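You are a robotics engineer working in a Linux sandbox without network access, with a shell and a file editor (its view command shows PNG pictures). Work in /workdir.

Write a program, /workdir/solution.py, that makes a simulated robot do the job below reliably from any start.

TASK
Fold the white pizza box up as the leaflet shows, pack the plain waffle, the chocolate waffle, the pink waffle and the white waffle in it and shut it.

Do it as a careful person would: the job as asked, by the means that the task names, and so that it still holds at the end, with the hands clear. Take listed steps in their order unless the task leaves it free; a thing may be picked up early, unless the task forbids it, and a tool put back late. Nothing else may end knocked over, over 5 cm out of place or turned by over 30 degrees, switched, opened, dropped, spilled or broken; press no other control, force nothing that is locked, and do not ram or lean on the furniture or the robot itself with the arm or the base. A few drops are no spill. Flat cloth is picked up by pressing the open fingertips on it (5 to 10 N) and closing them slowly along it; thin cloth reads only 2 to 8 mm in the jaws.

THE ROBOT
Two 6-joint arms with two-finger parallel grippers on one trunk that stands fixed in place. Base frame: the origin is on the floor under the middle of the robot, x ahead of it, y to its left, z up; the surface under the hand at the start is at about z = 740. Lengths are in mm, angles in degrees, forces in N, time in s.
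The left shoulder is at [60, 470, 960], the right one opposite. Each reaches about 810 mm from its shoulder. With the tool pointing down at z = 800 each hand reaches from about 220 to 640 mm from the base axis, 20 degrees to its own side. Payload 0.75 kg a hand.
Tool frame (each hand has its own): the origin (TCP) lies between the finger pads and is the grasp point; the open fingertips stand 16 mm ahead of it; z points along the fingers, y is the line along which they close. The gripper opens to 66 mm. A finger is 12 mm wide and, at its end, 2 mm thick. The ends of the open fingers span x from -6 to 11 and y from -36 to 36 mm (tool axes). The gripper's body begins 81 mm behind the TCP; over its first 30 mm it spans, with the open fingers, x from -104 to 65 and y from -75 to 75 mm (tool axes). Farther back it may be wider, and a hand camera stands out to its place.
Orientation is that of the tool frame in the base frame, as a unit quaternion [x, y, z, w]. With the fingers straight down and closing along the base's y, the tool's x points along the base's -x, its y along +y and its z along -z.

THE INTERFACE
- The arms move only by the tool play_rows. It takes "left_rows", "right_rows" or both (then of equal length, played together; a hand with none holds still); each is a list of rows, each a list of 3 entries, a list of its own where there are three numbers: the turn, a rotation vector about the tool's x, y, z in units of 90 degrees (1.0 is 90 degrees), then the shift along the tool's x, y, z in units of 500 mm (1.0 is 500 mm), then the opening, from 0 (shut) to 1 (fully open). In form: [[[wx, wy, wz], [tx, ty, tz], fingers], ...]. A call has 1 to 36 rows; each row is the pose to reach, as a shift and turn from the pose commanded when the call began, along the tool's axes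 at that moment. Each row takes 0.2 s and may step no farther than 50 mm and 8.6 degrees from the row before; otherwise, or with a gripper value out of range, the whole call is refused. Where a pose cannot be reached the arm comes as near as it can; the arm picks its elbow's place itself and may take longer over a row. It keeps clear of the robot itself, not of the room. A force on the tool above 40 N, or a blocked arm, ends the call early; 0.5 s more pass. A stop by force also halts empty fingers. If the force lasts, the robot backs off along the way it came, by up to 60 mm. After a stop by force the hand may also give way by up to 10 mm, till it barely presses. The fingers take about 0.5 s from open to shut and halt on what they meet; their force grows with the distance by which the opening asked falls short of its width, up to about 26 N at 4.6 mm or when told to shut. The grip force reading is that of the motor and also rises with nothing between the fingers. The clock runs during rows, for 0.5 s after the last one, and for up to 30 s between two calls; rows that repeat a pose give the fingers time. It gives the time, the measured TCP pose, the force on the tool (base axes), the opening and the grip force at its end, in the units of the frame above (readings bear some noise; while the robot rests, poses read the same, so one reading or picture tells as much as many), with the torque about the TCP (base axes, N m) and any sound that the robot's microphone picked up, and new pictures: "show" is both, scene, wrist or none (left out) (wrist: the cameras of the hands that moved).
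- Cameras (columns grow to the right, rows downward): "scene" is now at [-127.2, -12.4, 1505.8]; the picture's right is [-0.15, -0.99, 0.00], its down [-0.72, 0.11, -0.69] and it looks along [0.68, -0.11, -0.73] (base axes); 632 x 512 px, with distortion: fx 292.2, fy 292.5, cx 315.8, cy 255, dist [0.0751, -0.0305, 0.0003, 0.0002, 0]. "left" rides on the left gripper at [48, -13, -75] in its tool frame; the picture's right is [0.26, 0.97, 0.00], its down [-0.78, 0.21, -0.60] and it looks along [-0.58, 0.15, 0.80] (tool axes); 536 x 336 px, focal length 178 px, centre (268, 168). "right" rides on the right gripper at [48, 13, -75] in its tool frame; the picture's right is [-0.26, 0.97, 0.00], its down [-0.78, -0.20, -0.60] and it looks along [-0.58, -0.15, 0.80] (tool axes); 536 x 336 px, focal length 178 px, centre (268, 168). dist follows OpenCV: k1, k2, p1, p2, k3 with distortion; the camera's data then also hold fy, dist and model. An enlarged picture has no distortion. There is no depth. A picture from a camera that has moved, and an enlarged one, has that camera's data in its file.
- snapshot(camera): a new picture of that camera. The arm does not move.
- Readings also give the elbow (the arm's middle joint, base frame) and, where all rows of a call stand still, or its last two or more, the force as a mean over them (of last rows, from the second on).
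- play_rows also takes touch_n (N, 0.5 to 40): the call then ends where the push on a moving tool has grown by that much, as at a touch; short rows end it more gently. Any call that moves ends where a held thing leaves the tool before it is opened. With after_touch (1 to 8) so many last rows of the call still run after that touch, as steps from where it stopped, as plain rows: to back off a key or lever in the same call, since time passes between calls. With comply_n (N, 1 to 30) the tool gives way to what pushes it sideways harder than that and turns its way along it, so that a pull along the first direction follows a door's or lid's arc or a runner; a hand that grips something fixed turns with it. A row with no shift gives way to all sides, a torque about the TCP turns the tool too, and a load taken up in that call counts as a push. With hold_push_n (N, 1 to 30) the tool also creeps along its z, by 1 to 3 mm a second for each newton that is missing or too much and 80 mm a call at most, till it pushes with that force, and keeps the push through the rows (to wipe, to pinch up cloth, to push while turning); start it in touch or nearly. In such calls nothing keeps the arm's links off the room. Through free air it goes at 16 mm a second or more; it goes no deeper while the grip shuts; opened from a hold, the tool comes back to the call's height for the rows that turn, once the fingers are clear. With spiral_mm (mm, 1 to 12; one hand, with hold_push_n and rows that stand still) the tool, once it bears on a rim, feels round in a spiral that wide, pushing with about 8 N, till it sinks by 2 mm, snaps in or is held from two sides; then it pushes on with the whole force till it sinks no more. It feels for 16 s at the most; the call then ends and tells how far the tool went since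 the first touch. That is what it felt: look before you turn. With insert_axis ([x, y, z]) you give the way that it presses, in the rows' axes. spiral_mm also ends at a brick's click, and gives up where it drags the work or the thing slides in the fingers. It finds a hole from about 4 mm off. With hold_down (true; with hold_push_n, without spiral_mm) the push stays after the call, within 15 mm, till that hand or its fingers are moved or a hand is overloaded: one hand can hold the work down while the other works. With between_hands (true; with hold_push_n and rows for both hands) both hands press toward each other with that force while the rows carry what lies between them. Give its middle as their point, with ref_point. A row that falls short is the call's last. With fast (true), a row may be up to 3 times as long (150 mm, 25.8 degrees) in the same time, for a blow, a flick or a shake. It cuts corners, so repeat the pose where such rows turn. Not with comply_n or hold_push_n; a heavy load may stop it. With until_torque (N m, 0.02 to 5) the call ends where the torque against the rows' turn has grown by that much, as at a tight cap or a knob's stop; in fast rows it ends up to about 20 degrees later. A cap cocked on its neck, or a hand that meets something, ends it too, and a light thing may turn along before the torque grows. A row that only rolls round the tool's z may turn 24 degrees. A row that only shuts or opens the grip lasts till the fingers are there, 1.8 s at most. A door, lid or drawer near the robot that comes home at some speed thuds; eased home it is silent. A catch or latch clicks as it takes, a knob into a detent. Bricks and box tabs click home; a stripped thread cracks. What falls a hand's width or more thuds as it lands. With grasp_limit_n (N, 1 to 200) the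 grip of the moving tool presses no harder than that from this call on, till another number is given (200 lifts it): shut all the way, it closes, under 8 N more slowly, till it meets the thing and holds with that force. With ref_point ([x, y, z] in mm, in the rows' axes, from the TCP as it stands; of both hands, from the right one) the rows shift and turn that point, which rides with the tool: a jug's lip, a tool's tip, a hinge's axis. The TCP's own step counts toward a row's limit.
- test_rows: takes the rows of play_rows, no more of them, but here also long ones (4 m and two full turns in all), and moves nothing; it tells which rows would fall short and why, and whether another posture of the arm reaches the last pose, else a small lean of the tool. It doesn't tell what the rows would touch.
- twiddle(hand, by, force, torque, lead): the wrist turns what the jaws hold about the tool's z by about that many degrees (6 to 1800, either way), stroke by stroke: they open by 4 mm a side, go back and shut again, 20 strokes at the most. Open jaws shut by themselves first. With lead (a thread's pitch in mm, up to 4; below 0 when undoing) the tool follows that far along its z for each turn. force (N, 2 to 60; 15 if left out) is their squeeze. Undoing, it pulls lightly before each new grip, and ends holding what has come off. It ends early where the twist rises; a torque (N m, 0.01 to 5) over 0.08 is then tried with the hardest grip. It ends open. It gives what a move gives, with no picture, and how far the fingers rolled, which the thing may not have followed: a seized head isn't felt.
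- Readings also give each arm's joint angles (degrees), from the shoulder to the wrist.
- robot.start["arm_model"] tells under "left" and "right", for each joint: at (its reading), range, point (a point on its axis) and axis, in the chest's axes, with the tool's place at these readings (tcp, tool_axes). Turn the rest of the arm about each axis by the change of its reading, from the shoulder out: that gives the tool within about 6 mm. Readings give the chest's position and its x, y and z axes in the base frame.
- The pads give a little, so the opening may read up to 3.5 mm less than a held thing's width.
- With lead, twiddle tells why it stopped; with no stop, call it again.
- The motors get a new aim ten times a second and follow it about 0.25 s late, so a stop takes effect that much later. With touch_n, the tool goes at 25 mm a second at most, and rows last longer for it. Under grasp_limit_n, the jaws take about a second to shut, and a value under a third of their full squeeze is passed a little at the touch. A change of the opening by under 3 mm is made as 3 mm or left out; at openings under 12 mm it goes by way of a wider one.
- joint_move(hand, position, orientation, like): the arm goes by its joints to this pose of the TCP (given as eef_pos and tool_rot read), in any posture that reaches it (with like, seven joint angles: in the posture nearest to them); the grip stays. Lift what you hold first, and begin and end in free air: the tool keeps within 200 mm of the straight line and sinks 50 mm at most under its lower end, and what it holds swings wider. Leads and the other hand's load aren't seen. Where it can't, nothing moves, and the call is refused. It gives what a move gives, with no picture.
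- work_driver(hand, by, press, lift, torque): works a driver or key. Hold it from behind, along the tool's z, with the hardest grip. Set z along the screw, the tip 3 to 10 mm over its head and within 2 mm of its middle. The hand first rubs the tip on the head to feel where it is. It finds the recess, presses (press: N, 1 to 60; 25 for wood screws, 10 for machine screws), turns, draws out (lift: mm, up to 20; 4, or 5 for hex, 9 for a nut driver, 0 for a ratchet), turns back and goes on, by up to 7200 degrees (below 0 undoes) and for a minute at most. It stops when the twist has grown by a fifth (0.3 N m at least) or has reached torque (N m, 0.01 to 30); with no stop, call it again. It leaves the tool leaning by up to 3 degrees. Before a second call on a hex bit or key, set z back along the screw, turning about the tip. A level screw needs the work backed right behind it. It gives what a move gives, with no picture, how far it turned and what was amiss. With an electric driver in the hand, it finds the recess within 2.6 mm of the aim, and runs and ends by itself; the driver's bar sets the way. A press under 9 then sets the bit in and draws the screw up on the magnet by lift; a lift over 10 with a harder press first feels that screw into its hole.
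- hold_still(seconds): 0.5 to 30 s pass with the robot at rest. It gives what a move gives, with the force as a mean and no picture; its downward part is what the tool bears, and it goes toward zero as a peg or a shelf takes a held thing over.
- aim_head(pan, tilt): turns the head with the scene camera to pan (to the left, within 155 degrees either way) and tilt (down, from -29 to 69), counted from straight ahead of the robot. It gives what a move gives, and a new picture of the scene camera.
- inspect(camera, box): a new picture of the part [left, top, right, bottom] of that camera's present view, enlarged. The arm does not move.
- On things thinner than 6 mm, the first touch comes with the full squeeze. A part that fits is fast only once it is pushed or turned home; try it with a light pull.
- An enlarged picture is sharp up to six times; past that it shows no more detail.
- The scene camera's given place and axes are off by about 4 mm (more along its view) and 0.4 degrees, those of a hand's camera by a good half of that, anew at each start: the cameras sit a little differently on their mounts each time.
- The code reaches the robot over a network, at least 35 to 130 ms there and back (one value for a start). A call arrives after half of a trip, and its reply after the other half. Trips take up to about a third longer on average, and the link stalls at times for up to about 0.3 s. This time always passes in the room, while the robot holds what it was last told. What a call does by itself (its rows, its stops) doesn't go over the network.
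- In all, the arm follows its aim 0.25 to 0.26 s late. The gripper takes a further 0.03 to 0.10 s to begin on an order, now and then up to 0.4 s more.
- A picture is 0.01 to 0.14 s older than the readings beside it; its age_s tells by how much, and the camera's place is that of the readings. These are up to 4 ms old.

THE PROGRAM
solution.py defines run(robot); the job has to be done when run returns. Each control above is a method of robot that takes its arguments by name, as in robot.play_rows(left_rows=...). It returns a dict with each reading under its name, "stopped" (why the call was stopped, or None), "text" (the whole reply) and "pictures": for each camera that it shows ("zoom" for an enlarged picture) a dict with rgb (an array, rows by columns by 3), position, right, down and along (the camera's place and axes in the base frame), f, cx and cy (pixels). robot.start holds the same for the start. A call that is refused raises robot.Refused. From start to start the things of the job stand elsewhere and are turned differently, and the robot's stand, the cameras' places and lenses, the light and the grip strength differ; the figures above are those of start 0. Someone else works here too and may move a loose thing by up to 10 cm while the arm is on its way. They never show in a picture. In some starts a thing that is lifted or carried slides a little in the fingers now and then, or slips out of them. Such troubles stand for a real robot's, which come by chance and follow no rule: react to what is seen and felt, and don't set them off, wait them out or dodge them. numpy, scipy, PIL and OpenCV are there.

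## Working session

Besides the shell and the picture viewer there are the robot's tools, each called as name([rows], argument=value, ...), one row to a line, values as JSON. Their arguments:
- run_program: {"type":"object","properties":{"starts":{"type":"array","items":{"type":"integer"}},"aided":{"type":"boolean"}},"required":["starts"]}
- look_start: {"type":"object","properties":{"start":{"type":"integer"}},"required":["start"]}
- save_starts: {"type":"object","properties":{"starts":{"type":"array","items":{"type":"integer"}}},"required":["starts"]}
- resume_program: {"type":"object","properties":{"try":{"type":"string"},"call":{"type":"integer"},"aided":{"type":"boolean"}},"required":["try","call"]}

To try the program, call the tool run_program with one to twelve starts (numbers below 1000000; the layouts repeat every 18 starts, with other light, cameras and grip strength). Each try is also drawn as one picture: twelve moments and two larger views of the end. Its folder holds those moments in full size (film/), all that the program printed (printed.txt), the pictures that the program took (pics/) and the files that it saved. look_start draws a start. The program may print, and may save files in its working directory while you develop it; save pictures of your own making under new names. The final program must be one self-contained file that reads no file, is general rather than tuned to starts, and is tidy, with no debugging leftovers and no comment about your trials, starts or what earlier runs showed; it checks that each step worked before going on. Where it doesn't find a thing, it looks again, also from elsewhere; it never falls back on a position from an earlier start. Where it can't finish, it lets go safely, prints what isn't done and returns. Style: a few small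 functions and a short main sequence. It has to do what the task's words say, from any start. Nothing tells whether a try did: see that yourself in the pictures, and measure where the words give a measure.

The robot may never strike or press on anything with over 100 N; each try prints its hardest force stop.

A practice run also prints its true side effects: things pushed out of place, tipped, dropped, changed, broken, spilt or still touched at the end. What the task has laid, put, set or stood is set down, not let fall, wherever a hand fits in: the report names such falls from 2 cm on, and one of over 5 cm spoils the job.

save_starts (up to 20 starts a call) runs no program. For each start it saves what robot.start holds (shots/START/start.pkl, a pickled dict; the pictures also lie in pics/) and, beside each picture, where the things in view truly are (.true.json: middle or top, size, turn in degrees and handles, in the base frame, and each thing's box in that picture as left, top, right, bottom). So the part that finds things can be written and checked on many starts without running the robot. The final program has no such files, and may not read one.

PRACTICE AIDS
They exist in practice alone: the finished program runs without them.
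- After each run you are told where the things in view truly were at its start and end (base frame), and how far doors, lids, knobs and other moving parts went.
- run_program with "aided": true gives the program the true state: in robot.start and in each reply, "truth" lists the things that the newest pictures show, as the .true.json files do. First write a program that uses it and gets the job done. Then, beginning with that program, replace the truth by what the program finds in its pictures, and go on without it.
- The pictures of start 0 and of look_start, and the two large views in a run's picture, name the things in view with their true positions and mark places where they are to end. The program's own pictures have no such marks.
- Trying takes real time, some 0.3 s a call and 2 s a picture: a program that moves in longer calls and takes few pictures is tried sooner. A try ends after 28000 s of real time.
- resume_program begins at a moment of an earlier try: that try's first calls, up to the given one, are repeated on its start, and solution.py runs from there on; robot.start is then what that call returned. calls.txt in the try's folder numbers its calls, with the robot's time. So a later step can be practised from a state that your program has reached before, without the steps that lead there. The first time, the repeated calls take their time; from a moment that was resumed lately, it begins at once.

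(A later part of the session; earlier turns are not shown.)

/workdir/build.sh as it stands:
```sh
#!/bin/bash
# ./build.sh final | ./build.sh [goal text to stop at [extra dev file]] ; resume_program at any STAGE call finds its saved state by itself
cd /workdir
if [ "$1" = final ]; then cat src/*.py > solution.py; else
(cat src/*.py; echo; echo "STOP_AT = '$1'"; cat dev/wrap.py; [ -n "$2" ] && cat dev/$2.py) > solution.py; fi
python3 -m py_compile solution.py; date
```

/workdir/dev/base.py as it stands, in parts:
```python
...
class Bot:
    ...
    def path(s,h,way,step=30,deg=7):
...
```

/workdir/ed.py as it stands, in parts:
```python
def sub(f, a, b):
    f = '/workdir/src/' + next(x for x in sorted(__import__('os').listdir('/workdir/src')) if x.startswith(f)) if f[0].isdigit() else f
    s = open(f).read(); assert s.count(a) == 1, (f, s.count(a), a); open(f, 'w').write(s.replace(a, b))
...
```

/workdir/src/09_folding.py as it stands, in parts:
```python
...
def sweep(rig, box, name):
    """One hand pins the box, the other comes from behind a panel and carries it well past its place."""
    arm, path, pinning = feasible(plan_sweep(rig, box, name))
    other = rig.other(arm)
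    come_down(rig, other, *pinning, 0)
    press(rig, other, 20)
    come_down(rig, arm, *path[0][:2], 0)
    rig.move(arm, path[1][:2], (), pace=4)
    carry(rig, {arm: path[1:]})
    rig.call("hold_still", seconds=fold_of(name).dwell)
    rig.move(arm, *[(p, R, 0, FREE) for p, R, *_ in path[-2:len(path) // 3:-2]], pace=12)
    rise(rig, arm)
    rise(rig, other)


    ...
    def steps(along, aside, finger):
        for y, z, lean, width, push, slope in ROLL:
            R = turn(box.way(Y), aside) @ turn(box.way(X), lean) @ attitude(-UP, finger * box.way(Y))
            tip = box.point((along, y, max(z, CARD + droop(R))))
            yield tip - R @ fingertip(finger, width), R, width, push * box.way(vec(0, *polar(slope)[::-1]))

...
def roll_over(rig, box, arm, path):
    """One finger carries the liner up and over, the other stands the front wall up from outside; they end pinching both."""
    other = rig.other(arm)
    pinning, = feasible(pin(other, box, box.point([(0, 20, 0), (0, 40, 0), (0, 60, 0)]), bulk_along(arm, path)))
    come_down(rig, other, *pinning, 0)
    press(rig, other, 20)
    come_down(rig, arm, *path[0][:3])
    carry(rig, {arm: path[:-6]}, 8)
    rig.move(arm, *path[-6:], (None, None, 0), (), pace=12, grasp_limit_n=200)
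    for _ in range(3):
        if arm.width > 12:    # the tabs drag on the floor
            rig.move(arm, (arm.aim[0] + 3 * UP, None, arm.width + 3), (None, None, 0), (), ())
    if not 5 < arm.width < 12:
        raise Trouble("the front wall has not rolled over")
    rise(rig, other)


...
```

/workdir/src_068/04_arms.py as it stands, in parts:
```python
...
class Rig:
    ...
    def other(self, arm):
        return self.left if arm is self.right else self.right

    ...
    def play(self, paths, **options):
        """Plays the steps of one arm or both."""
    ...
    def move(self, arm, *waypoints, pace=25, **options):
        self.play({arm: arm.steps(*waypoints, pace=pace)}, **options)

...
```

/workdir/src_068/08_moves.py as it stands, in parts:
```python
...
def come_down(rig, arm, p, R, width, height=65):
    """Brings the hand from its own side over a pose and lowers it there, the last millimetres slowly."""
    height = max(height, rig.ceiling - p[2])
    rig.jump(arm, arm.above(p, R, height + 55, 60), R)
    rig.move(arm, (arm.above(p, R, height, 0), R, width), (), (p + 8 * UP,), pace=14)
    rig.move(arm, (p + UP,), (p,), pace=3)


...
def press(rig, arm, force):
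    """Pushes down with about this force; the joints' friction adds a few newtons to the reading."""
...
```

```bash
cd /workdir; awk '/call 359/{f=1} f{print; n++} n>110{exit}' runs/068_start39/trace.txt | cut -c1-170
```

```text
STAGE 2_0 call 359 t=679 move the box
    cost easiest tow 0 ['left', 'right side', 0, 0, -1]
      #360 681s joint come_down<tow L tip[292.4 164.8 885.3] F[-4.  4.  0.] w64.6 
      #361 684s play_ come_down<tow L tip[317.5 108.8 803.9] F[ 1. -0.  2.] w38.2 
      #362 685s play_ come_down<tow L tip[318.8 108.1 797.4] F[0. 1. 1.] w38.2 
      #363 687s play_ tow<achieve L tip[316.9 110.7 762.5] F[-1. -1.  2.] w38.2 
      #364 689s play_ tow<achieve L tip[318.  110.9 762.1] F[-4.  6.  1.] w1.9 
      #365 690s play_ tow<achieve L tip[312.7 129.1 762. ] F[ 4. -6. -4.] w1.9 
      #366 692s play_ tow<achieve L tip[312.2 128.8 762. ] F[-0.  0. -0.] w31.9 
      #367 694s play_ tow<achieve L tip[315.5 126.4 797.1] F[ 0. -0. -4.] w31.9 
      #368 696s play_ rise<tow L tip[294.5 173.7 902.5] F[ 3. -5. -2.] w31.9 
      #369 698s joint park<look L tip[292.7 398.3 996.4] F[ 4. -1.  1.] w31.9 
      #370 698s inspe sighting<sighting 
  LOOK #370 0.89 [420.2 134.8 186.7] liner=21 rs=89 rfe=88 rbe=90 ls=89 lfe=86 lbe=87 | off [ 5.2  0.8 -0.3] 
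    cost act w 21 ['left', '.', '.']
    cost roll_over act 14 ['.']
      #371 703s joint come_down<roll_over R tip[401.2  37.9 873.2] F[-4. -4.  2.] w0.0 
      #372 706s play_ come_down<roll_over R tip[424.9  94.  754. ] F[-4. -4.  4.] w0.0 
      #373 707s play_ come_down<roll_over R tip[426.7  96.  748.9] F[-3. -3.  5.] w0.0 
      #374 708s play_ press<roll_over R tip[426.2  95.4 748.2] F[ 2.  3. 13.] w0.0 
      #375 710s play_ press<roll_over R tip[425.8  94.9 748.2] F[ 7.  9. 16.] w0.0 
      #376 710s play_ press<roll_over R tip[425.5  94.9 748. ] F[ 7. 10. 22.] w0.0 
      #377 712s joint come_down<roll_over L tip[370.1 357.2 868. ] F[ 0. -0.  2.] w31.9 
      #378 715s play_ come_down<roll_over L tip[417.7 325.6 751.5] F[-4.  0.  3.] w0.0 
      #379 717s play_ come_down<roll_over L tip[419.7 326.4 745. ] F[-4.  0.  3.] w0.0 
      #380 718s play_ carry<roll_over L tip[422.3 310.8 751.9] F[ 4.  0. -4.] w0.0 
      #381 719s play_ carry<roll_over L tip[422.9 298.8 771.7] F[-2.  3. -4.] w0.0 
      #382 720s play_ carry<roll_over L tip[427.2 279.9 789.8] F[-2.  4. -4.] w0.0 
      #383 722s play_ carry<roll_over L tip[429.6 257.7 804.9] F[-1.  4. -2.] w0.0 
      #384 723s play_ carry<roll_over L tip[430.9 232.9 813.1] F[-4.  5.  5.] w0.0 
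      #385 725s play_ carry<roll_over L tip[431.9 224.3 810. ] F[2. 2. 8.] w16.3 
      #386 726s play_ carry<roll_over L tip[427.7 240.7 794.6] F[0. 0. 7.] w66.0 
      #387 728s play_ carry<roll_over L tip[428.6 234.5 787.7] F[1. 2. 4.] w60.2 
      #388 729s play_ carry<roll_over L tip[430.7 219.5 795.7] F[-2.  2. -2.] w41.8 
      #389 730s play_ carry<roll_over L tip[432.4 209.2 796.5] F[-2.  2.  1.] w36.2 
      #390 732s play_ carry<roll_over L tip[433.6 202.1 791.5] F[-5.  2.  6.] w35.6 
      #391 733s play_ carry<roll_over L tip[433.9 202.7 783.4] F[-5.  2.  5.] w32.9 
      #392 735s play_ carry<roll_over L tip[434.8 203.6 776.3] F[-4.  2.  5.] w30.1 
      #393 737s play_ carry<roll_over L tip[433.6 202.5 766.6] F[-3.  1.  4.] w27.6 
      #394 738s play_ carry<roll_over L tip[432.7 203.4 761.3] F[-2.  1.  5.] w24.2 
      #395 740s play_ carry<roll_over L tip[431.8 205.4 756.4] F[ 0. -1.  1.] w21.4 
   STOP #395 ['carry', 'roll_over'] stopped in row 3 (left hand): the held thing left the tool; the commanded pose is now the measured one
      #396 741s play_ carry<roll_over L tip[431.3 206.5 751.4] F[ 2. -4.  5.] w20.5 R tip[425.1  94.3 747.9] F[ 0.  4. 24.] w0.0 
      #397 743s play_ carry<roll_over L tip[430.9 206.2 751.2] F[ 1. -0. -1.] w20.6 
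   STOP #397 ['carry', 'roll_over'] stopped in row 1 (left hand): the held thing left the tool; the commanded pose is now the measured one
      #398 744s play_ carry<roll_over L tip[429.8 207.  751.4] F[ 4. -8.  1.] w20.8 R tip[424.8  95.1 747.9] F[ 3.  6. 25.] w0.0 
      #399 746s play_ roll_over<act L tip[429.6 210.5 750.1] F[ 1. -5. -3.] w12.4 
      #400 748s play_ roll_over<act L tip[429.3 212.4 752.9] F[-3.  1. -3.] w8.2 
      #401 751s play_ rise<roll_over R tip[406.1  46.6 847.4] F[ 5.  6. -3.] w0.0 
      #402 752s joint click_tabs<act R tip[376.8 -24.5 877.1] F[ 5.  5. -2.] w0.0 
      #403 755s joint come_down<click_tabs R tip[313.3 142.2 908.8] F[-2. -4.  1.] w0.0 
      #404 758s play_ come_down<click_tabs R tip[325.7 202.4 812.9] F[-1. -3.  2.] w0.0 
      #405 759s play_ come_down<click_tabs R tip[326.1 200.7 803.2] F[-4. -8.  2.] w0.0 
      #406 760s play_ click_tabs<act R tip[327.8 202.1 804.5] F[1. 0. 1.] w0.0 
      #407 762s play_ click_tabs<act R tip[326.  203.4 802.1] F[-2. -6.  3.] w0.0 
      #408 763s play_ click_tabs<act R tip[324.9 202.4 797.8] F[ 2.  4. 11.] w0.0 
      #409 764s play_ click_tabs<act R tip[325.  202.1 797. ] F[ 1.  4. 18.] w0.0 
      #410 765s play_ click_tabs<act R tip[325.  202.  796.9] F[ 1.  5. 25.] w0.0 
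      #411 767s play_ click_tabs<act L tip[434.8 212.3 757.4] F[-1.  0.  0.] w11.4 
      #412 768s play_ click_tabs<act L tip[434.9 212.2 757.3] F[-1.  0.  1.] w8.4 
      #413 769s play_ click_tabs<act L tip[434.9 212.2 757.3] F[-2.  1. -0.] w12.4 
      #414 770s play_ click_tabs<act L tip[434.9 212.3 757.3] F[-0.  0. -1.] w8.3 
      #415 773s play_ click_tabs<act R tip[326.4 199.4 796. ] F[ 3.  7. -9.] w0.0 
      #416 774s play_ click_tabs<act R tip[325.8 198.  796.2] F[2. 8. 1.] w0.0 
      #417 776s play_ click_tabs<act R tip[327.6 200.5 798.7] F[-3. -9.  2.] w0.0 
      #418 777s play_ click_tabs<act R tip[327.1 199.8 796.2] F[ 2.  7. 12.] w0.0 
      #419 778s play_ click_tabs<act R tip[327.1 199.3 796.2] F[ 5. 11. 14.] w0.0 
      #420 779s play_ click_tabs<act R tip[327.2 199.1 796.1] F[ 3.  7. 23.] w0.0 
      #421 780s play_ click_tabs<act L tip[434.9 211.6 758.5] F[ 1. -1. -1.] w11.5 
      #422 781s play_ click_tabs<act L tip[434.8 211.5 758.4] F[ 0. -1.  1.] w8.4 
      #423 782s play_ click_tabs<act L tip[434.9 211.9 758.4] F[ 1. -1.  0.] w12.4 
      #424 783s play_ click_tabs<act L tip[434.9 211.8 758.3] F[-0. -2.  0.] w8.4 
      #425 786s play_ click_tabs<act R tip[327.5 198.3 797.4] F[ 5. 11. -9.] w0.0 
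      #426 787s play_ click_tabs<act R tip[329.5 202.6 800.7] F[ -3. -11.   2.] w0.0 
      #427 789s play_ click_tabs<act R tip[330.6 206.4 799.8] F[ -3. -12.   3.] w0.0 
      #428 790s play_ click_tabs<act R tip[329.6 206.1 795.8] F[ 3.  3. 13.] w0.0 
      #429 791s play_ click_tabs<act R tip[329.6 206.1 795.8] F[ 2.  1. 17.] w0.0 
      #430 792s play_ click_tabs<act R tip[329.6 205.9 795.8] F[-0. -3. 24.] w0.0 
      #431 793s play_ click_tabs<act L tip[436.7 214.8 759.5] F[-2.  2.  1.] w11.3 
      #432 794s play_ click_tabs<act L tip[436.6 214.8 759.5] F[0. 0. 2.] w8.3 
      #433 795s play_ click_tabs<act L tip[436.9 213.8 759.3] F[-1.  1. -0.] w12.4 
      #434 796s play_ click_tabs<act L tip[436.8 214.  759.3] F[-2.  2.  0.] w8.4 
      #435 799s play_ click_tabs<act R tip[330.5 204.4 796.9] F[ 7. 13. -9.] w0.0 
      #436 800s play_ click_tabs<act R tip[328.8 198.8 796.6] F[ 2.  4. -1.] w0.0 
      #437 802s play_ click_tabs<act R tip[329.8 201.1 796.6] F[-2. -8.  2.] w0.0 
      #438 803s play_ click_tabs<act R tip[329.7 201.6 795.7] F[-2. -7. 13.] w0.0 
      #439 804s play_ click_tabs<act R tip[329.9 201.8 795.7] F[ 0. -1. 19.] w0.0 
      #440 805s play_ click_tabs<act R tip[329.9 201.6 795.7] F[-2. -6. 25.] w0.0 
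      #441 807s play_ click_tabs<act L tip[435.8 212.2 759.5] F[-2.  1.  1.] w11.5 
      #442 808s play_ click_tabs<act L tip[435.8 212.2 759.5] F[ 2. -1.  3.] w8.3 
      #443 809s play_ click_tabs<act L tip[436.2 212.3 759.4] F[ 1. -0.  1.] w12.4 
      #444 810s play_ click_tabs<act L tip[436.1 212.6 759.2] F[-2.  1.  1.] w8.3 
      #445 812s play_ click_tabs<act R tip[329.1 199.1 795.9] F[ 4.  7. -8.] w0.0 
      #446 814s play_ click_tabs<act R tip[327.9 195.7 796.8] F[-3. -4.  0.] w0.0 
      #447 816s play_ click_tabs<act R tip[328.7 198.3 796.9] F[ -3. -10.   1.] w0.0 
      #448 817s play_ click_tabs<act R tip[328.5 198.  795.8] F[ 1.  1. 12.] w0.0 
      #449 818s play_ click_tabs<act R tip[328.6 198.1 795.7] F[ 4.  6. 18.] w0.0 
      #450 819s play_ click_tabs<act R tip[328.6 198.1 795.6] F[ 2.  4. 26.] w0.0 
      #451 820s play_ click_tabs<act L tip[435.9 211.1 759.5] F[ 2. -1.  1.] w11.5 
      #452 821s play_ click_tabs<act L tip[436.  211.1 759.4] F[ 2. -3.  6.] w8.4 
      #453 822s play_ click_tabs<act L tip[436.  211.3 759.4] F[0. 0. 0.] w12.4 
      #454 824s play_ click_tabs<act L tip[436.  211.3 759.4] F[-1. -1.  0.] w8.4 
      #455 826s play_ click_tabs<act R tip[328.3 196.6 797. ] F[ 5. 10. -9.] w0.0 
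      #456 828s play_ click_tabs<act R tip[330.5 200.6 800.6] F[-3. -9.  2.] w0.0 
      #457 829s play_ click_tabs<act R tip[331.7 205.4 800.2] F[ -4. -12.   3.] w0.0 
      #458 830s play_ click_tabs<act R tip[330.4 204.1 796.1] F[ 0.  0. 14.] w0.0 
      #459 831s play_ click_tabs<act R tip[330.3 203.8 795.9] F[ 2.  5. 16.] w0.0 
      #460 832s play_ click_tabs<act R tip[330.3 203.6 795.7] F[ 1.  2. 24.] w0.0 
      #461 833s play_ click_tabs<act L tip[437.3 211.9 761.1] F[-2.  2.  2.] w11.5 
      #462 835s play_ click_tabs<act L tip[437.3 211.8 761. ] F[1. 1. 2.] w8.4 
      #463 836s play_ click_tabs<act L tip[436.6 211.  760.9] F[0. 1. 1.] w12.4 
```

```bash
cd /workdir; awk '/#463 /{f=1} f{print; n++} n>40{exit}' runs/068_start39/trace.txt | cut -c1-190; ls runs/068_start39 runs/068_start39/film; cat runs/068_start39/printed.txt | tail -20
```

```text
      #463 836s play_ click_tabs<act L tip[436.6 211.  760.9] F[0. 1. 1.] w12.4 
      #464 837s play_ click_tabs<act L tip[436.6 210.8 760.9] F[1. 0. 1.] w8.4 
      #465 839s play_ click_tabs<act R tip[330.9 201.4 795.8] F[ 5. 11. -9.] w0.0 
      #466 841s play_ rise<click_tabs R tip[327.8 194.6 796. ] F[ 0.  1. -0.] w0.0 
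   STOP #466 ['rise', 'click_tabs'] stopped in row 6 (right hand): the force on the tool passed its limit at 40 N (the readings are from after the
  TROUBLE Trouble stopped in row 6 (right hand): the force on the tool passed its limit at 40 N (the readings are from after the stop); th @ act>click_tabs>rise>move>play>check
      #467 842s play_ let_go<let_go L tip[433.3 205.3 761.5] F[-0. -0. -1.] w8.4 
      #468 843s play_ let_go<let_go L tip[433.4 204.9 761.5] F[-2.  0.  0.] w22.4 
      #469 844s play_ let_go<let_go L tip[433.5 205.2 761.5] F[ 1. -1. -0.] w65.8 
      #470 845s play_ let_go<let_go L tip[432.8 206.2 789.7] F[ 0. -0. -4.] w65.8 
      #471 848s play_ rise<let_go L tip[402.  243.1 894.5] F[ 6. -3. -1.] w65.8 
      #472 849s play_ let_go<let_go R tip[327.9 194.6 795.9] F[-1. -0.  1.] w0.0 
      #473 850s play_ let_go<let_go R tip[317.8 175.  813.9] F[ 5. 11. -2.] w0.0 
      #474 853s play_ rise<let_go R tip[304.1 130.3 922.1] F[ 3. 10. -0.] w0.0 
      #475 854s joint park<let_go L tip[293.  398.3 995.9] F[ 4. -0.  1.] w65.8 
      #476 856s joint park<let_go R tip[ 293.6 -398.9  996.6] F[3. 1. 1.] w0.0 
   TEXT #476 ['park', 'let_go'] heard: thud
      #477 856s inspe sighting<sighting 
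  LOOK #477 0.08 [437.1 136.5 184.4] front=105 ledge=80 liner=100 rs=92 rfe=91 rbe=106 ls=106 lfe=95 lbe=84 | off [-39.9  82.5   0.4] 
      #478 856s inspe sighting<sighting 
  LOOK #478 0.07 [435.9 129.6 185. ] front=24 rs=93 rfe=85 rbe=107 ls=103 lfe=95 lbe=84 | off [-41.1  75.6   1. ] 
      #479 863s aim_h look<achieve 
      #480 863s inspe sighting<sighting 
  LOOK #480 wide 0.82 [483.   53.8 183.9] front=48 ledge=50 liner=67 rs=86 rfe=97 rbe=92 ls=92 lfe=86 lbe=87 | off [ 6.  -0.2 -0.1] 
      #481 863s inspe sighting<sighting 
  LOOK #481 0.79 [481.8  53.9 184. ] front=51 ledge=10 liner=39 rs=87 rfe=103 rbe=92 ls=90 lfe=94 lbe=87 | off [ 4.8 -0.1  0. ] 
STAGE 1_1 call 481 t=863 lock the front wall
STAGE 2_0 call 481 t=863 move the box
    cost easiest tow 0 ['left', 'right side', 0, 0, -1]
      #482 877s joint come_down<tow L tip[348.3 104.9 902.6] F[-5.  4. -2.] w65.8 
      #483 880s play_ come_down<tow L tip[371.8  49.8 804.9] F[ 1. -2.  2.] w38.5 
      #484 881s play_ come_down<tow L tip[373.2  48.1 797.5] F[ 1. -1.  2.] w38.5 
      #485 883s play_ tow<achieve L tip[374.9  50.5 763. ] F[ 1. -2.  2.] w38.5 
      #486 884s play_ tow<achieve L tip[376.2  49.5 762.1] F[-5.  6.  1.] w1.9 
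      #487 889s play_ tow<achieve L tip[313.2 127.8 761.5] F[ 4. -6. -4.] w1.9 
      #488 890s play_ tow<achieve L tip[312.7 127.6 761.6] F[ 1. -1.  1.] w31.9 
      #489 892s play_ tow<achieve L tip[313.4 128.2 797.5] F[ 0.  1. -5.] w31.9 
      #490 894s play_ rise<tow L tip[292.8 170.9 902.4] F[ 4. -5. -2.] w31.9 
      #491 896s joint park<look L tip[293.3 398.8 996.7] F[ 5. -2.  1.] w31.9 
      #492 896s inspe sighting<sighting 
  LOOK #492 0.78 [420.1 135.7 186.7] front=51 ledge=10 liner=43 rs=88 rfe=103 rbe=92 ls=90 lfe=97 lbe=87 | off [ 4.1 -0.3 -0.3] 
runs/068_start39:
calls.txt
film
film.png
num.pkl
pics
printed.txt
solution.py
st122.pkl
st135.pkl
st170.pkl
st196.pkl
st222.pkl
st258.pkl
st282.pkl
st308.pkl
st333.pkl
st346.pkl
st359.pkl
st46.pkl
st481.pkl
st596.pkl
st61.pkl
st694.pkl
st74.pkl
st802.pkl
st918.pkl
st98.pkl
trace.txt

runs/068_start39/film:
00_0s.png
01_49s.png
02_107s.png
03_174s.png
04_273s.png
05_426s.png
06_650s.png
07_801s.png
08_957s.png
09_1178s.png
10_1431s.png
11_1702s.png
Stopped: could not lock the front wall. Not done: folding the tray, folding the lid, packing the waffles, shutting the box.
END t=1702 calls=1016 retries=['get right side off x2', 'get left side off x2', 'fold right front ear x2', 'get liner off table x3', 'lock front wall x6']
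```

```bash
cd /workdir; ls runs/068_start40/film runs/068_start40/pics | head -80; cat lookpic.py; python3 lookpic.py 068_start40 542 545 548 551
```

```text
runs/068_start40/film:
00_0s.png
01_46s.png
02_93s.png
03_155s.png
04_250s.png
05_354s.png
06_540s.png
07_703s.png
08_869s.png
09_1070s.png
10_1168s.png
11_1240s.png

runs/068_start40/pics:
000_left.json
000_left.png
000_right.json
000_right.png
000_scene.json
000_scene.png
003_scene.json
003_scene.png
004_zoom.json
004_zoom.png
005_zoom.json
005_zoom.png
008_left.json
008_left.png
012_left.json
012_left.png
015_left.json
015_left.png
019_left.json
019_left.png
023_left.json
023_left.png
026_left.json
026_left.png
029_zoom.json
029_zoom.png
033_right.json
033_right.png
036_right.json
036_right.png
040_right.json
040_right.png
043_right.json
043_right.png
048_right.json
048_right.png
051_right.json
051_right.png
054_zoom.json
054_zoom.png
055_zoom.json
055_zoom.png
072_zoom.json
072_zoom.png
089_zoom.json
089_zoom.png
119_zoom.json
119_zoom.png
132_zoom.json
132_zoom.png
147_zoom.json
147_zoom.png
162_zoom.json
162_zoom.png
189_zoom.json
189_zoom.png
218_zoom.json
218_zoom.png
246_zoom.json
246_zoom.png
258_zoom.json
258_zoom.png
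286_zoom.json
286_zoom.png
314_zoom.json
# lookpic.py run call... -> the picture file of each call
import sys, pickle, glob, os
run = sys.argv[1]; NUM = pickle.load(open(f'/workdir/runs/{run}/num.pkl', 'rb'))
files = sorted(glob.glob(f'/workdir/runs/{run}/pics/*.png'), key=lambda f: int(os.path.basename(f).split('_')[0]))
files = [f for f in files if not os.path.basename(f).startswith('000')]
calls = [n[0] for n in NUM if n[1] in ('inspect', 'snapshot', 'aim_head')]
assert len(files) == len(calls), (len(files), len(calls))
print(*[files[calls.index(int(c))] for c in sys.argv[2:]])
/workdir/runs/068_start40/pics/597_zoom.png /workdir/runs/068_start40/pics/600_zoom.png /workdir/runs/068_start40/pics/603_zoom.png /workdir/runs/068_start40/pics/606_zoom.png
```

View /workdir/runs/068_start40/film/09_1070s.png

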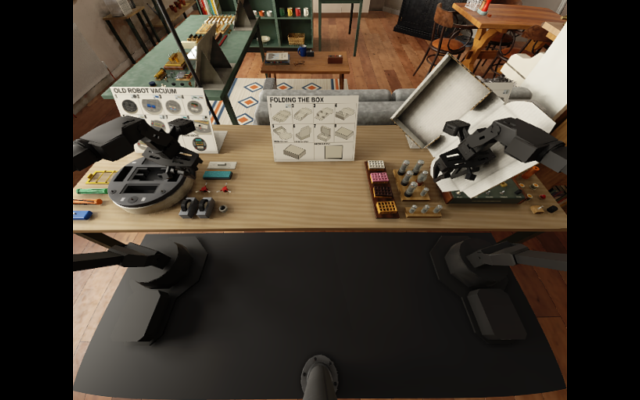

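```bash
cd /workdir; grep -E "press<pinch_up|pinch_up<act|STAGE.*off the" runs/068_start40/trace.txt | cut -c1-120 | sed -n '1,200p' | awk '/STAGE/{print; next} {printf "%s %s %s %s %s %s %s %s %s %s %s %s\n", $1,$4,$5,$6,$7,$8,$9,$10,$11,$12,$13,$14}' | tail -62
```

```text
#288 press<pinch_up L tip[416.5 279.7 742.7] F[ 3. -3. 20.] w65.0 
#289 press<pinch_up L tip[416.6 279.7 742.7] F[ 6. -2. 26.] w65.0 
#290 pinch_up<act L tip[416.1 278.2 742.6] F[-1. 6. 22.] w59.1  
#291 pinch_up<act L tip[416.2 278.2 742.6] F[-1. 6. 26.] w58.8  
#292 pinch_up<act L tip[416. 272.5 762.5] F[-3. 7. 18.] w44.5  
#293 pinch_up<act L tip[415.2 280.6 756.6] F[ 5. -3. -2.] w65.0 
STAGE 2_1 call 296 t=568 get the liner off the table
#300 press<pinch_up L tip[415. 268.8 743.6] F[ 3. -2. 16.] w65.0 
#301 press<pinch_up L tip[414.9 268.9 743.5] F[ 1. 0. 20.] w65.0 
#302 press<pinch_up L tip[414.7 269. 743.5] F[ 1. -0. 24.] w65.2 
#303 pinch_up<act L tip[414.2 266.7 743.4] F[ 1. 7. 21.] w57.7 
#304 pinch_up<act L tip[414.2 266.7 743.4] F[ 4. 6. 23.] w57.7 
#305 pinch_up<act L tip[413.4 262. 761.4] F[-4. 7. 19.] w43.1  
#306 pinch_up<act L tip[414. 271.7 755. ] F[ 4. -3. -2.] w64.7
STAGE 1_0 call 388 t=721 get the right wing off the table
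#403 press<pinch_up R tip[313.5 -96.2 742. ] F[ 2. 3. 16.] w58.5
#404 press<pinch_up R tip[313.5 -96.4 742. ] F[ 3. 5. 21.] w58.8
#405 press<pinch_up R tip[313.3 -96.6 742. ] F[ 3. 7. 22.] w59.1
#406 pinch_up<act R tip[314.4 -97.6 742.2] F[-3. 2. 22.] w52.4  
#407 pinch_up<act R tip[314.5 -97.6 742.1] F[-4. 1. 24.] w52.4  
#408 pinch_up<act R tip[ 320. -100.2 757.1] F[-8. -6. 16.] w38.1 
#409 pinch_up<act R tip[312.1 -98. 757.6] F[ 4. 6. -4.] w58.5 
STAGE 1_0 call 412 t=771 get the left wing off the table
#427 press<pinch_up R tip[ 505.6 -108.1 741.3] F[-5. -3. 13.] w58.5 
#428 press<pinch_up R tip[ 505.7 -108.3 741.3] F[ 9. 8. 22.] w58.5
#429 press<pinch_up R tip[ 505.7 -108.3 741.4] F[ 3. 2. 24.] w58.5
#430 pinch_up<act R tip[ 502.2 -109.1 741.9] F[18. 10. 26.] w51.0 
#431 pinch_up<act R tip[ 501.7 -109.3 741.7] F[ 9. 3. 24.] w50.7
#432 pinch_up<act R tip[ 484.6 -110.5 751.7] F[2. 3. 6.] w19.3 
#433 pinch_up<act R tip[ 505.3 -110. 757.4] F[-9. -8. 1.] w59.4 
STAGE 1_1 call 436 t=820 get the left wing off the table
#440 press<pinch_up R tip[ 489.3 -116.9 742.2] F[-0. -0. 14.] w59.4 
#441 press<pinch_up R tip[ 489.1 -117. 742.2] F[ 4. 2. 22.] w59.1
#442 press<pinch_up R tip[ 489.3 -117.2 742.2] F[ 8. 5. 26.] w59.1
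#443 pinch_up<act R tip[ 484.1 -117.7 742.1] F[19. 9. 27.] w51.8 
#444 pinch_up<act R tip[ 483.6 -118. 741.9] F[15. 7. 27.] w51.8 
#445 pinch_up<act R tip[ 474.4 -117.3 758.8] F[ 2. 3. 16.] w37.0
#446 pinch_up<act R tip[ 490.6 -117.9 756.3] F[-6. -6. 1.] w58.8 
STAGE 1_0 call 449 t=850 get the flap off the table
#453 press<pinch_up R tip[ 336.2 -168.6 741.6] F[-1. -1. 15.] w59.1 
#454 press<pinch_up R tip[ 336.2 -168.7 741.5] F[ 3. 2. 22.] w59.1
#455 press<pinch_up R tip[ 336.2 -168.7 741.5] F[ 1. -0. 24.] w59.1
#456 pinch_up<act R tip[ 335.9 -167.1 741.7] F[ -5. -11. 24.] w51.5
#457 pinch_up<act R tip[ 336. -167. 741.7] F[ -5. -11. 27.] w51.5
#458 pinch_up<act R tip[ 335.1 -158.9 752.9] F[-3. -8. 9.] w26.6 
#459 pinch_up<act R tip[ 337.4 -169.5 756.3] F[ 4. 4. -2.] w58.0
STAGE 1_1 call 462 t=880 get the flap off the table
#466 press<pinch_up R tip[ 336.1 -166.7 742.3] F[ 1. -1. 18.] w57.7
#467 press<pinch_up R tip[ 336.1 -166.9 742.3] F[ 2. 1. 20.] w58.0
#468 press<pinch_up R tip[ 336.1 -166.8 742.3] F[ 4. 2. 24.] w58.0
#469 pinch_up<act R tip[ 335.6 -164. 742.2] F[-1. -8. 22.] w48.2 
#470 pinch_up<act R tip[ 335.6 -163.9 742.2] F[-3. -9. 22.] w48.2 
#471 pinch_up<act R tip[ 334.5 -158.6 757.9] F[ -7. -12. 18.] w34.7
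#472 pinch_up<act R tip[ 335.8 -166.8 757.6] F[ 4. 5. -2.] w58.2
STAGE 2_0 call 529 t=1030 get the right wing off the table
#533 press<pinch_up R tip[311.2 -97.3 742.6] F[ 1. 2. 15.] w58.5 
#534 press<pinch_up R tip[311. -97.7 742.5] F[ 2. 4. 21.] w58.8 
#535 press<pinch_up R tip[311.2 -97.7 742.5] F[ 3. 3. 30.] w58.8 
#536 pinch_up<act R tip[314.1 -98.1 742.6] F[-6. -2. 24.] w51.8  
#537 pinch_up<act R tip[314.2 -98.1 742.6] F[-4. -0. 28.] w51.5  
#538 pinch_up<act R tip[ 320.3 -100.9 756.9] F[-8. -7. 18.] w37.2 
#539 pinch_up<act R tip[310.8 -96.3 757.3] F[ 4. 5. -2.] w59.1 
```

```bash
cd /workdir; grep -h "get the . *.*wing off\|get the flap off\|get the .* side off" runs/068_start*/trace.txt | grep "STAGE 2_" | wc -l; for r in runs/068_start*/ runs/059_start*/; do echo $r $(tail -1 $r/trace.txt | cut -c1-260); done
```

```text
1
runs/068_start36/ END t=1765 calls=952 retries=['get left side off x2', 'lock front wall x3', 'get left wing off x2', 'move box x2', 'pack all waffles x4', 'shut lid x4']
runs/068_start37/ END t=1536 calls=828 retries=['get right side off x2', 'get left side off x2', 'get liner off table x2', 'lock front wall x4', 'get left wing off x2', 'get right wing off x2', 'pack all waffles x4']
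runs/068_start39/ END t=1702 calls=1016 retries=['get right side off x2', 'get left side off x2', 'fold right front ear x2', 'get liner off table x3', 'lock front wall x6']
runs/068_start40/ END t=1225 calls=586 retries=['get left side off x2', 'get right side off x2', 'get liner off table x2', 'get left wing off x2', 'get flap off table x2', 'fold right wing x2']
runs/068_start42/ END t=1349 calls=686 retries=['get left side off x3', 'lock front wall x3', 'get left wing off x2', 'move box x4']
runs/068_start43/ END t=1462 calls=756 retries=['get left side off x3', 'get right side off x2', 'move box x2', 'get liner off table x2', 'get left wing off x2', 'get right wing off x2', 'move box x2', 'move box x2', 'fold right wing x3', 'pack all waffles x4']
runs/068_start45/ END t=1345 calls=679 retries=['get right side off x2', 'get left side off x2', 'get left wing off x2', 'pack all waffles x4']
runs/068_start47/ END t=1476 calls=745 retries=['get right side off x2', 'get left side off x2', 'get liner off table x2', 'get left wing off x2', 'get flap off table x2', 'move box x2', 'pack all waffles x4']
runs/068_start48/ END t=1332 calls=705 retries=['get right side off x2', 'get left side off x2', 'get liner off table x2', 'pack all waffles x4']
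runs/068_start49/ END t=1323 calls=686 retries=['get right side off x2', 'get left side off x2', 'get liner off table x2', 'get left wing off x2', 'pack all waffles x4']
runs/068_start50/ END t=1464 calls=881 retries=['get left side off x3', 'get right side off x2', 'fold right front ear x2', 'get liner off table x2', 'lock front wall x6']
runs/068_start51/ END t=1370 calls=686 retries=['get left side off x2', 'get right side off x2', 'fold left front ear x2', 'get left wing off x2', 'get right wing off x2', 'pack all waffles x4']
runs/059_start20/ END t=1342 calls=704 retries=['get right side off x2', 'get left side off x2', 'get liner off table x2', 'get left wing off x2', 'get flap off table x2', 'pack all waffles x4']
runs/059_start23/ END t=1398 calls=712 retries=['get right side off x2', 'get left side off x2', 'fold left side x2', 'get liner off table x2', 'get left wing off x2', 'get flap off table x2', 'pack all waffles x4']
runs/059_start24/ END t=946 calls=506 retries=['get right side off x2', 'get left side off x2', 'fold right front ear x2', 'get liner off table x2', 'lock front wall x5']
runs/059_start26/ END t=1422 calls=732 retries=['get right side off x2', 'get left side off x4', 'get liner off table x2', 'get left wing off x2', 'pack all waffles x4']
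runs/059_start27/ END t=987 calls=536 retries=['get right side off x2', 'get left side off x3', 'fold right front ear x2', 'get liner off table x2', 'lock front wall x5']
runs/059_start28/ END t=1302 calls=676 retries=['get left side off x2', 'get right side off x2', 'get liner off table x2', 'get right wing off x2', 'get left wing off x2', 'pack all waffles x4']
runs/059_start29/ END t=884 calls=478 retries=['get right side off x2', 'get left side off x2', 'get liner off table x2', 'lock front wall x5']
runs/059_start30/ END t=1508 calls=802 retries=['get right side off x2', 'get left side off x2', 'lock front wall x4', 'get right wing off x2', 'get left wing off x2', 'pack all waffles x4']
runs/059_start31/ END t=1451 calls=750 retries=['get right side off x4', 'get left side off x2', 'fold right front ear x2', 'get left wing off x2', 'move box x2', 'pack all waffles x4']
runs/059_start32/ END t=1266 calls=671 retries=['get left side off x2', 'get right side off x2', 'get left wing off x2', 'get flap off table x2', 'fold right wing x2', 'pack all waffles x10']
runs/059_start33/ END t=860 calls=471 retries=['get left side off x2', 'get right side off x2', 'square sides x2', 'lock front wall x5']
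runs/059_start35/ END t=1400 calls=715 retries=['get right side off x2', 'get left side off x2', 'get liner off table x2', 'get left wing off x2', 'move box x2', 'pack all waffles x4']
```

```bash
cd /workdir; grep -n -B6 -A3 "TROUBLE Slip" runs/068_start37/trace.txt | cut -c1-170 | head -40; cat ed.py
```

```text
446-      #382 703s play_ carry<roll_over R tip[419.6 -47.7 770. ] F[-4. -8. 28.] w22.4 
447-      #383 705s play_ carry<roll_over R tip[416.6 -49.9 749.8] F[1. 2. 2.] w19.8 
448-   STOP #383 ['carry', 'roll_over'] stopped in row 3 (right hand): the held thing left the tool; the commanded pose is now the measured one
449-      #384 706s play_ carry<roll_over L tip[392.9  61.5 747.4] F[ 7. -8. 21.] w0.0 R tip[414.7 -50.  747.2] F[2. 2. 5.] w19.5 
450-      #385 707s play_ roll_over<act R tip[411.4 -50.4 746.4] F[-2. -2.  1.] w18.9 
451-   STOP #385 ['roll_over', 'act'] stopped in row 2 (right hand): the held thing left the tool; the commanded pose is now the measured one
452:  TROUBLE Slip stopped in row 2 (right hand): the held thing left the tool; the commanded pose is now the measured one @ act>roll_over>move>play>check
453-      #386 709s play_ let_go<let_go R tip[413.2 -53.3 746.2] F[-1. -2.  0.] w8.3 
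454-      #387 710s play_ let_go<let_go R tip[412.3 -51.9 745.9] F[-3. -4. -0.] w21.1 
455-      #388 711s play_ let_go<let_go R tip[411.9 -51.4 746.1] F[-2. -2.  0.] w65.9 
def sub(f, a, b):
    f = '/workdir/src/' + next(x for x in sorted(__import__('os').listdir('/workdir/src')) if x.startswith(f)) if f[0].isdigit() else f
    s = open(f).read(); assert s.count(a) == 1, (f, s.count(a), a); open(f, 'w').write(s.replace(a, b))
def fn(f, name, text):
    """replace a top-level function"""
    import re
    f = '/workdir/src/' + next(x for x in sorted(__import__('os').listdir('/workdir/src')) if x.startswith(f))
    s = open(f).read(); a = s.index(f'\ndef {name}(') + 1
    m = re.search(r'\n\n\n(?=\S)', s[a:]); b = a + m.start() + 1 if m else len(s)
    open(f, 'w').write(s[:a] + text.strip('\n') + '\n' + s[b:])
```

```bash
cd /workdir; python3 - <<'E'
from ed import *
sub('09', '''    rig.move(arm, *path[-6:], (None, None, 0), (), pace=12, grasp_limit_n=200)
    for _ in range(3):
''', '''    try:
        rig.move(arm, *path[-6:], (None, None, 0), (), pace=12, grasp_limit_n=200)
    except Slip:
        rig.play({arm: arm.steps(path[-1], (None, None, 0), (), pace=6), other: other.steps(pinned)})
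    for _ in range(3):
''')
sub('09', '''    press(rig, other, 20)
    come_down(rig, arm, *path[0][:3])
''', '''    press(rig, other, 20)
    pinned = other.aim
    come_down(rig, arm, *path[0][:3])
''')
E
./build.sh
```

```text
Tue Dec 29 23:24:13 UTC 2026
```

run_program(starts=[68,52,53,56,59,62,64,55,57,58,60,54], aided=true)

```text
start 68: the program ran to its end; ended at 1170 s after 611 calls; force stops 0; side effects: none; picture: runs/070_start68/film.png
truly, at the start (base frame, mm): white pizza box middle [383.0, 198.0, 741.0], turned -173.0 degrees; plain waffle middle [764.0, -264.0, 760.0], turned 96.0 degrees; white pizza box inside top [384.0, 196.0, 743.0], turned -173.0 degrees; chocolate waffle middle [680.0, -268.0, 760.0], turned 89.0 degrees; pink waffle middle [596.0, -273.0, 760.0], turned 95.0 degrees; white waffle middle [512.0, -277.0, 760.0], turned 91.0 degrees; amplifier chassis middle [465.0, -715.0, 796.0], turned -90.0 degrees; white pizza box back wall middle [396.0, 94.0, 741.0], turned to -0.0 degrees (shut 90.0, open 0.0); white pizza box right back ear middle [266.0, 79.0, 741.0], turned to 0.0 degrees (shut 90.0, open 0.0); white pizza box right side middle [253.0, 182.0, 741.0], turned to 0.0 degrees (shut 90.0, open 0.0); white pizza box lid middle [409.0, -4.0, 741.0], turned to 0.0 degrees (shut 90.0, open 0.0); white pizza box right lid wing middle [289.0, -22.0, 741.0], turned to 0.0 degrees (shut 90.0, open 0.0); small valve middle [310.0, -495.0, 778.0], turned -90.0 degrees; white pizza box left back ear middle [527.0, 111.0, 741.0], turned to 0.0 degrees (shut 90.0, open 0.0); white pizza box front wall middle [371.0, 301.0, 741.0], turned to -0.0 degrees (shut 90.0, open 0.0); white pizza box right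 front ear middle [240.0, 286.0, 741.0], turned to -0.0 degrees (shut 90.0, open 0.0)
truly, at the end (base frame, mm): white pizza box middle [380.0, 114.0, 783.0], turned 179.0 degrees; plain waffle middle [764.0, -264.0, 760.0], turned 96.0 degrees; white pizza box inside top [380.0, 111.0, 783.0], turned 179.0 degrees; chocolate waffle middle [680.0, -268.0, 760.0], turned 89.0 degrees; pink waffle middle [596.0, -273.0, 760.0], turned 95.0 degrees; white waffle middle [512.0, -277.0, 760.0], turned 91.0 degrees; small valve middle [310.0, -395.0, 778.0], turned -90.0 degrees; small valve middle [310.0, -445.0, 778.0], turned -90.0 degrees; power valve middle [400.0, -403.0, 792.0], turned -90.0 degrees; small valve middle [310.0, -495.0, 778.0], turned -90.0 degrees; small valve block middle [310.0, -445.0, 748.0], turned -90.0 degrees; ball castor middle [332.0, 418.0, 753.0], turned -90.0 degrees; small valve middle [400.0, -468.0, 778.0], turned -90.0 degrees; wheel unit middle [332.0, 486.0, 769.0], turned -90.0 degrees; power valve middle [465.0, -403.0, 792.0], turned -90.0 degrees; white pizza box right front ear middle [304.0, 167.0, 844.0], turned to 89.6 degrees (shut 90.0, open 0.0)
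truly, parts that move: white pizza box back wall turns from 90 (shut) to 0 (open) degrees: -0 at the start, -0.5 to 90.5 on the way, 31.5 at the end; white pizza box right back ear turns from 90 (shut) to 0 (open) degrees: 0 at the start, -45.9 to 158.6 on the way, 87.7 at the end; white pizza box right side turns from 90 (shut) to 0 (open) degrees: 0 at the start, 0 to 151 on the way, 90 at the end; white pizza box lid turns from 90 (shut) to 0 (open) degrees: 0 at the start, -0.4 to 11 on the way, -0 at the end; white pizza box right lid wing turns from 90 (shut) to 0 (open) degrees: 0 at the start, 0 to 171.4 on the way, 98.6 at the end; white pizza box left back ear turns from 90 (shut) to 0 (open) degrees: 0 at the start, -26.9 to 156.8 on the way, 87.2 at the end; white pizza box front wall turns from 90 (shut) to 0 (open) degrees: -0 at the start, -0.9 to 91.3 on the way, 89.5 at the end; white pizza box right front ear turns from 90 (shut) to 0 (open) degrees: -0 at the start, -45.9 to 157.8 on the way, 89.6 at the end
Stopped: could not fold the left wing. Not done: folding the lid, packing the waffles, shutting the box.
END t=1170 calls=611 retries=['get right side off x2', 'get liner off table x2', 'get left wing off x2', 'fold right wing x2', 'fold left wing x4']

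start 52: the program ran to its end; ended at 1902 s after 1013 calls; force stops 1, the hardest at 40 N; side effects: none; picture: runs/070_start52/film.png
truly, at the start (base frame, mm): white pizza box middle [408.0, 100.0, 741.0], turned 178.0 degrees; plain waffle middle [346.0, -307.0, 760.0], turned -92.0 degrees; white pizza box inside top [408.0, 98.0, 743.0], turned 178.0 degrees; chocolate waffle middle [430.0, -314.0, 760.0], turned -99.0 degrees; pink waffle middle [513.0, -322.0, 760.0], turned -93.0 degrees; white waffle middle [597.0, -330.0, 760.0], turned -97.0 degrees; power valve middle [415.0, -453.0, 792.0], turned -90.0 degrees; power valve middle [480.0, -453.0, 792.0], turned -90.0 degrees; power valve middle [350.0, -453.0, 792.0], turned -90.0 degrees; rectifier valve middle [415.0, -518.0, 792.0], turned -90.0 degrees; power valve middle [480.0, -518.0, 792.0], turned -90.0 degrees; small valve middle [350.0, -518.0, 778.0], turned -90.0 degrees; valve block middle [415.0, -485.0, 748.0], turned -90.0 degrees; waffle board middle [472.0, -318.0, 745.0], turned -95.0 degrees; small valve middle [260.0, -445.0, 778.0], turned -90.0 degrees; white pizza box right back ear middle [273.0, 2.0, 741.0], turned to 0.0 degrees (shut 90.0, open 0.0)
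truly, at the end (base frame, mm): white pizza box middle [366.0, -72.0, 741.0], turned 0.0 degrees; plain waffle middle [411.0, -32.0, 753.0], turned -180.0 degrees; white pizza box inside top [366.0, -70.0, 743.0], turned 0.0 degrees; chocolate waffle middle [327.0, -34.0, 753.0], turned 180.0 degrees; pink waffle middle [406.0, -97.0, 753.0], turned -180.0 degrees; white waffle middle [324.0, -99.0, 753.0], turned 180.0 degrees; power valve middle [350.0, -453.0, 792.0], turned -90.0 degrees; small valve middle [260.0, -445.0, 778.0], turned -90.0 degrees; wheel unit middle [282.0, 436.0, 769.0], turned -90.0 degrees; small valve middle [260.0, -495.0, 778.0], turned -90.0 degrees; power valve middle [415.0, -453.0, 792.0], turned -90.0 degrees; ball castor middle [282.0, 368.0, 753.0], turned -90.0 degrees; small valve middle [350.0, -518.0, 778.0], turned -90.0 degrees; wheel unit middle [282.0, 506.0, 769.0], turned -90.0 degrees; rectifier valve middle [415.0, -518.0, 792.0], turned -90.0 degrees; small valve middle [260.0, -545.0, 778.0], turned -90.0 degrees
truly, parts that move: white pizza box right back ear turns from 90 (shut) to 0 (open) degrees: 0 at the start, -47.8 to 151.8 on the way, 89.4 at the end; white pizza box right lid wing turns from 90 (shut) to 0 (open) degrees: 0 at the start, 0 to 172 on the way, 100.2 at the end; white pizza box back wall turns from 90 (shut) to 0 (open) degrees: -0 at the start, -0.6 to 90.5 on the way, 87.3 at the end; white pizza box lid turns from 90 (shut) to 0 (open) degrees: 0 at the start, -0.7 to 89.6 on the way, 89.6 at the end; white pizza box right side turns from 90 (shut) to 0 (open) degrees: 0 at the start, 0 to 151.5 on the way, 90.8 at the end; white pizza box lid flap turns from 90 (shut) to 0 (open) degrees: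 0 at the start, 0 to 123.2 on the way, 82.9 at the end; white pizza box left lid wing turns from 90 (shut) to 0 (open) degrees: 0 at the start, 0 to 172 on the way, 99.5 at the end; white pizza box left back ear turns from 90 (shut) to 0 (open) degrees: 0 at the start, -24.9 to 153.6 on the way, 89.5 at the end
END t=1900 calls=1013 retries=['get right side off x2', 'get left side off x4', 'get liner off table x3', 'lock front wall x6', 'get left wing off x2', 'get flap off table x2', 'move box x2', 'pack all waffles x4']

start 53: the program ran to its end; ended at 1172 s after 597 calls; force stops 0; side effects: none; picture: runs/070_start53/film.png
truly, at the start (base frame, mm): white pizza box middle [476.0, 105.0, 741.0], turned -179.0 degrees; plain waffle middle [333.0, -331.0, 760.0], turned -85.0 degrees; white pizza box inside top [476.0, 103.0, 743.0], turned -179.0 degrees; chocolate waffle middle [417.0, -327.0, 760.0], turned -92.0 degrees; pink waffle middle [501.0, -324.0, 760.0], turned -86.0 degrees; white waffle middle [585.0, -321.0, 760.0], turned -90.0 degrees; power valve middle [415.0, -453.0, 792.0], turned -90.0 degrees; power valve middle [350.0, -453.0, 792.0], turned -90.0 degrees; power valve middle [480.0, -453.0, 792.0], turned -90.0 degrees; white pizza box right back ear middle [345.0, 0.0, 741.0], turned to 0.0 degrees (shut 90.0, open 0.0); waffle board middle [459.0, -326.0, 745.0], turned -88.0 degrees; white pizza box right side middle [344.0, 104.0, 741.0], turned to 0.0 degrees (shut 90.0, open 0.0); rectifier valve middle [415.0, -518.0, 792.0], turned -90.0 degrees; white pizza box back wall middle [477.0, 1.0, 741.0], turned to -0.0 degrees (shut 90.0, open 0.0); white pizza box right lid wing middle [357.0, -103.0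, 741.0], turned to 0.0 degrees (shut 90.0, open 0.0); small valve middle [260.0, -445.0, 778.0], turned -90.0 degrees
truly, at the end (base frame, mm): white pizza box middle [611.0, -171.0, 792.0], turned 81.0 degrees; plain waffle middle [333.0, -331.0, 760.0], turned -85.0 degrees; white pizza box inside top [609.0, -170.0, 792.0], turned 81.0 degrees; chocolate waffle middle [417.0, -328.0, 760.0], turned -92.0 degrees; pink waffle middle [501.0, -325.0, 760.0], turned -86.0 degrees; white waffle middle [585.0, -321.0, 760.0], turned -90.0 degrees; power valve middle [350.0, -453.0, 792.0], turned -90.0 degrees; small valve middle [260.0, -445.0, 778.0], turned -90.0 degrees; small valve middle [260.0, -495.0, 778.0], turned -90.0 degrees; wheel unit middle [282.0, 436.0, 769.0], turned -90.0 degrees; power valve middle [415.0, -453.0, 792.0], turned -90.0 degrees; ball castor middle [282.0, 368.0, 753.0], turned -90.0 degrees; small valve middle [350.0, -518.0, 778.0], turned -90.0 degrees; wheel unit middle [282.0, 506.0, 769.0], turned -90.0 degrees; small valve middle [260.0, -545.0, 778.0], turned -90.0 degrees; rectifier valve middle [415.0, -518.0, 792.0], turned -90.0 degrees
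truly, parts that move: white pizza box right back ear turns from 90 (shut) to 0 (open) degrees: 0 at the start, -50.8 to 160.7 on the way, 88.2 at the end; white pizza box right side turns from 90 (shut) to 0 (open) degrees: 0 at the start, 0 to 152.4 on the way, 90.5 at the end; white pizza box back wall turns from 90 (shut) to 0 (open) degrees: -0 at the start, -0.6 to 90.5 on the way, 39.7 at the end; white pizza box right lid wing turns from 90 (shut) to 0 (open) degrees: 0 at the start, 0 to 59.2 on the way, 22.8 at the end; white pizza box lid turns from 90 (shut) to 0 (open) degrees: 0 at the start, -2.8 to 11 on the way, 0 at the end; white pizza box lid flap turns from 90 (shut) to 0 (open) degrees: 0 at the start, 0 to 48.5 on the way, 15.5 at the end; white pizza box left back ear turns from 90 (shut) to 0 (open) degrees: 0 at the start, -28.5 to 157.3 on the way, 86.6 at the end; white pizza box left lid wing turns from 90 (shut) to 0 (open) degrees: 0 at the start, 0 to 66 on the way, 29.9 at the end
Stopped: the box cannot be made out. Not done: folding the lid, packing the waffles, shutting the box.
END t=1162 calls=597 retries=['get right side off x2', 'get left side off x2', 'fold left side x2', 'lock front wall x2', 'get left wing off x2', 'fold right wing x2']

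start 56: the program ran to its end; ended at 1431 s after 754 calls; force stops 0; side effects: none; picture: runs/070_start56/film.png
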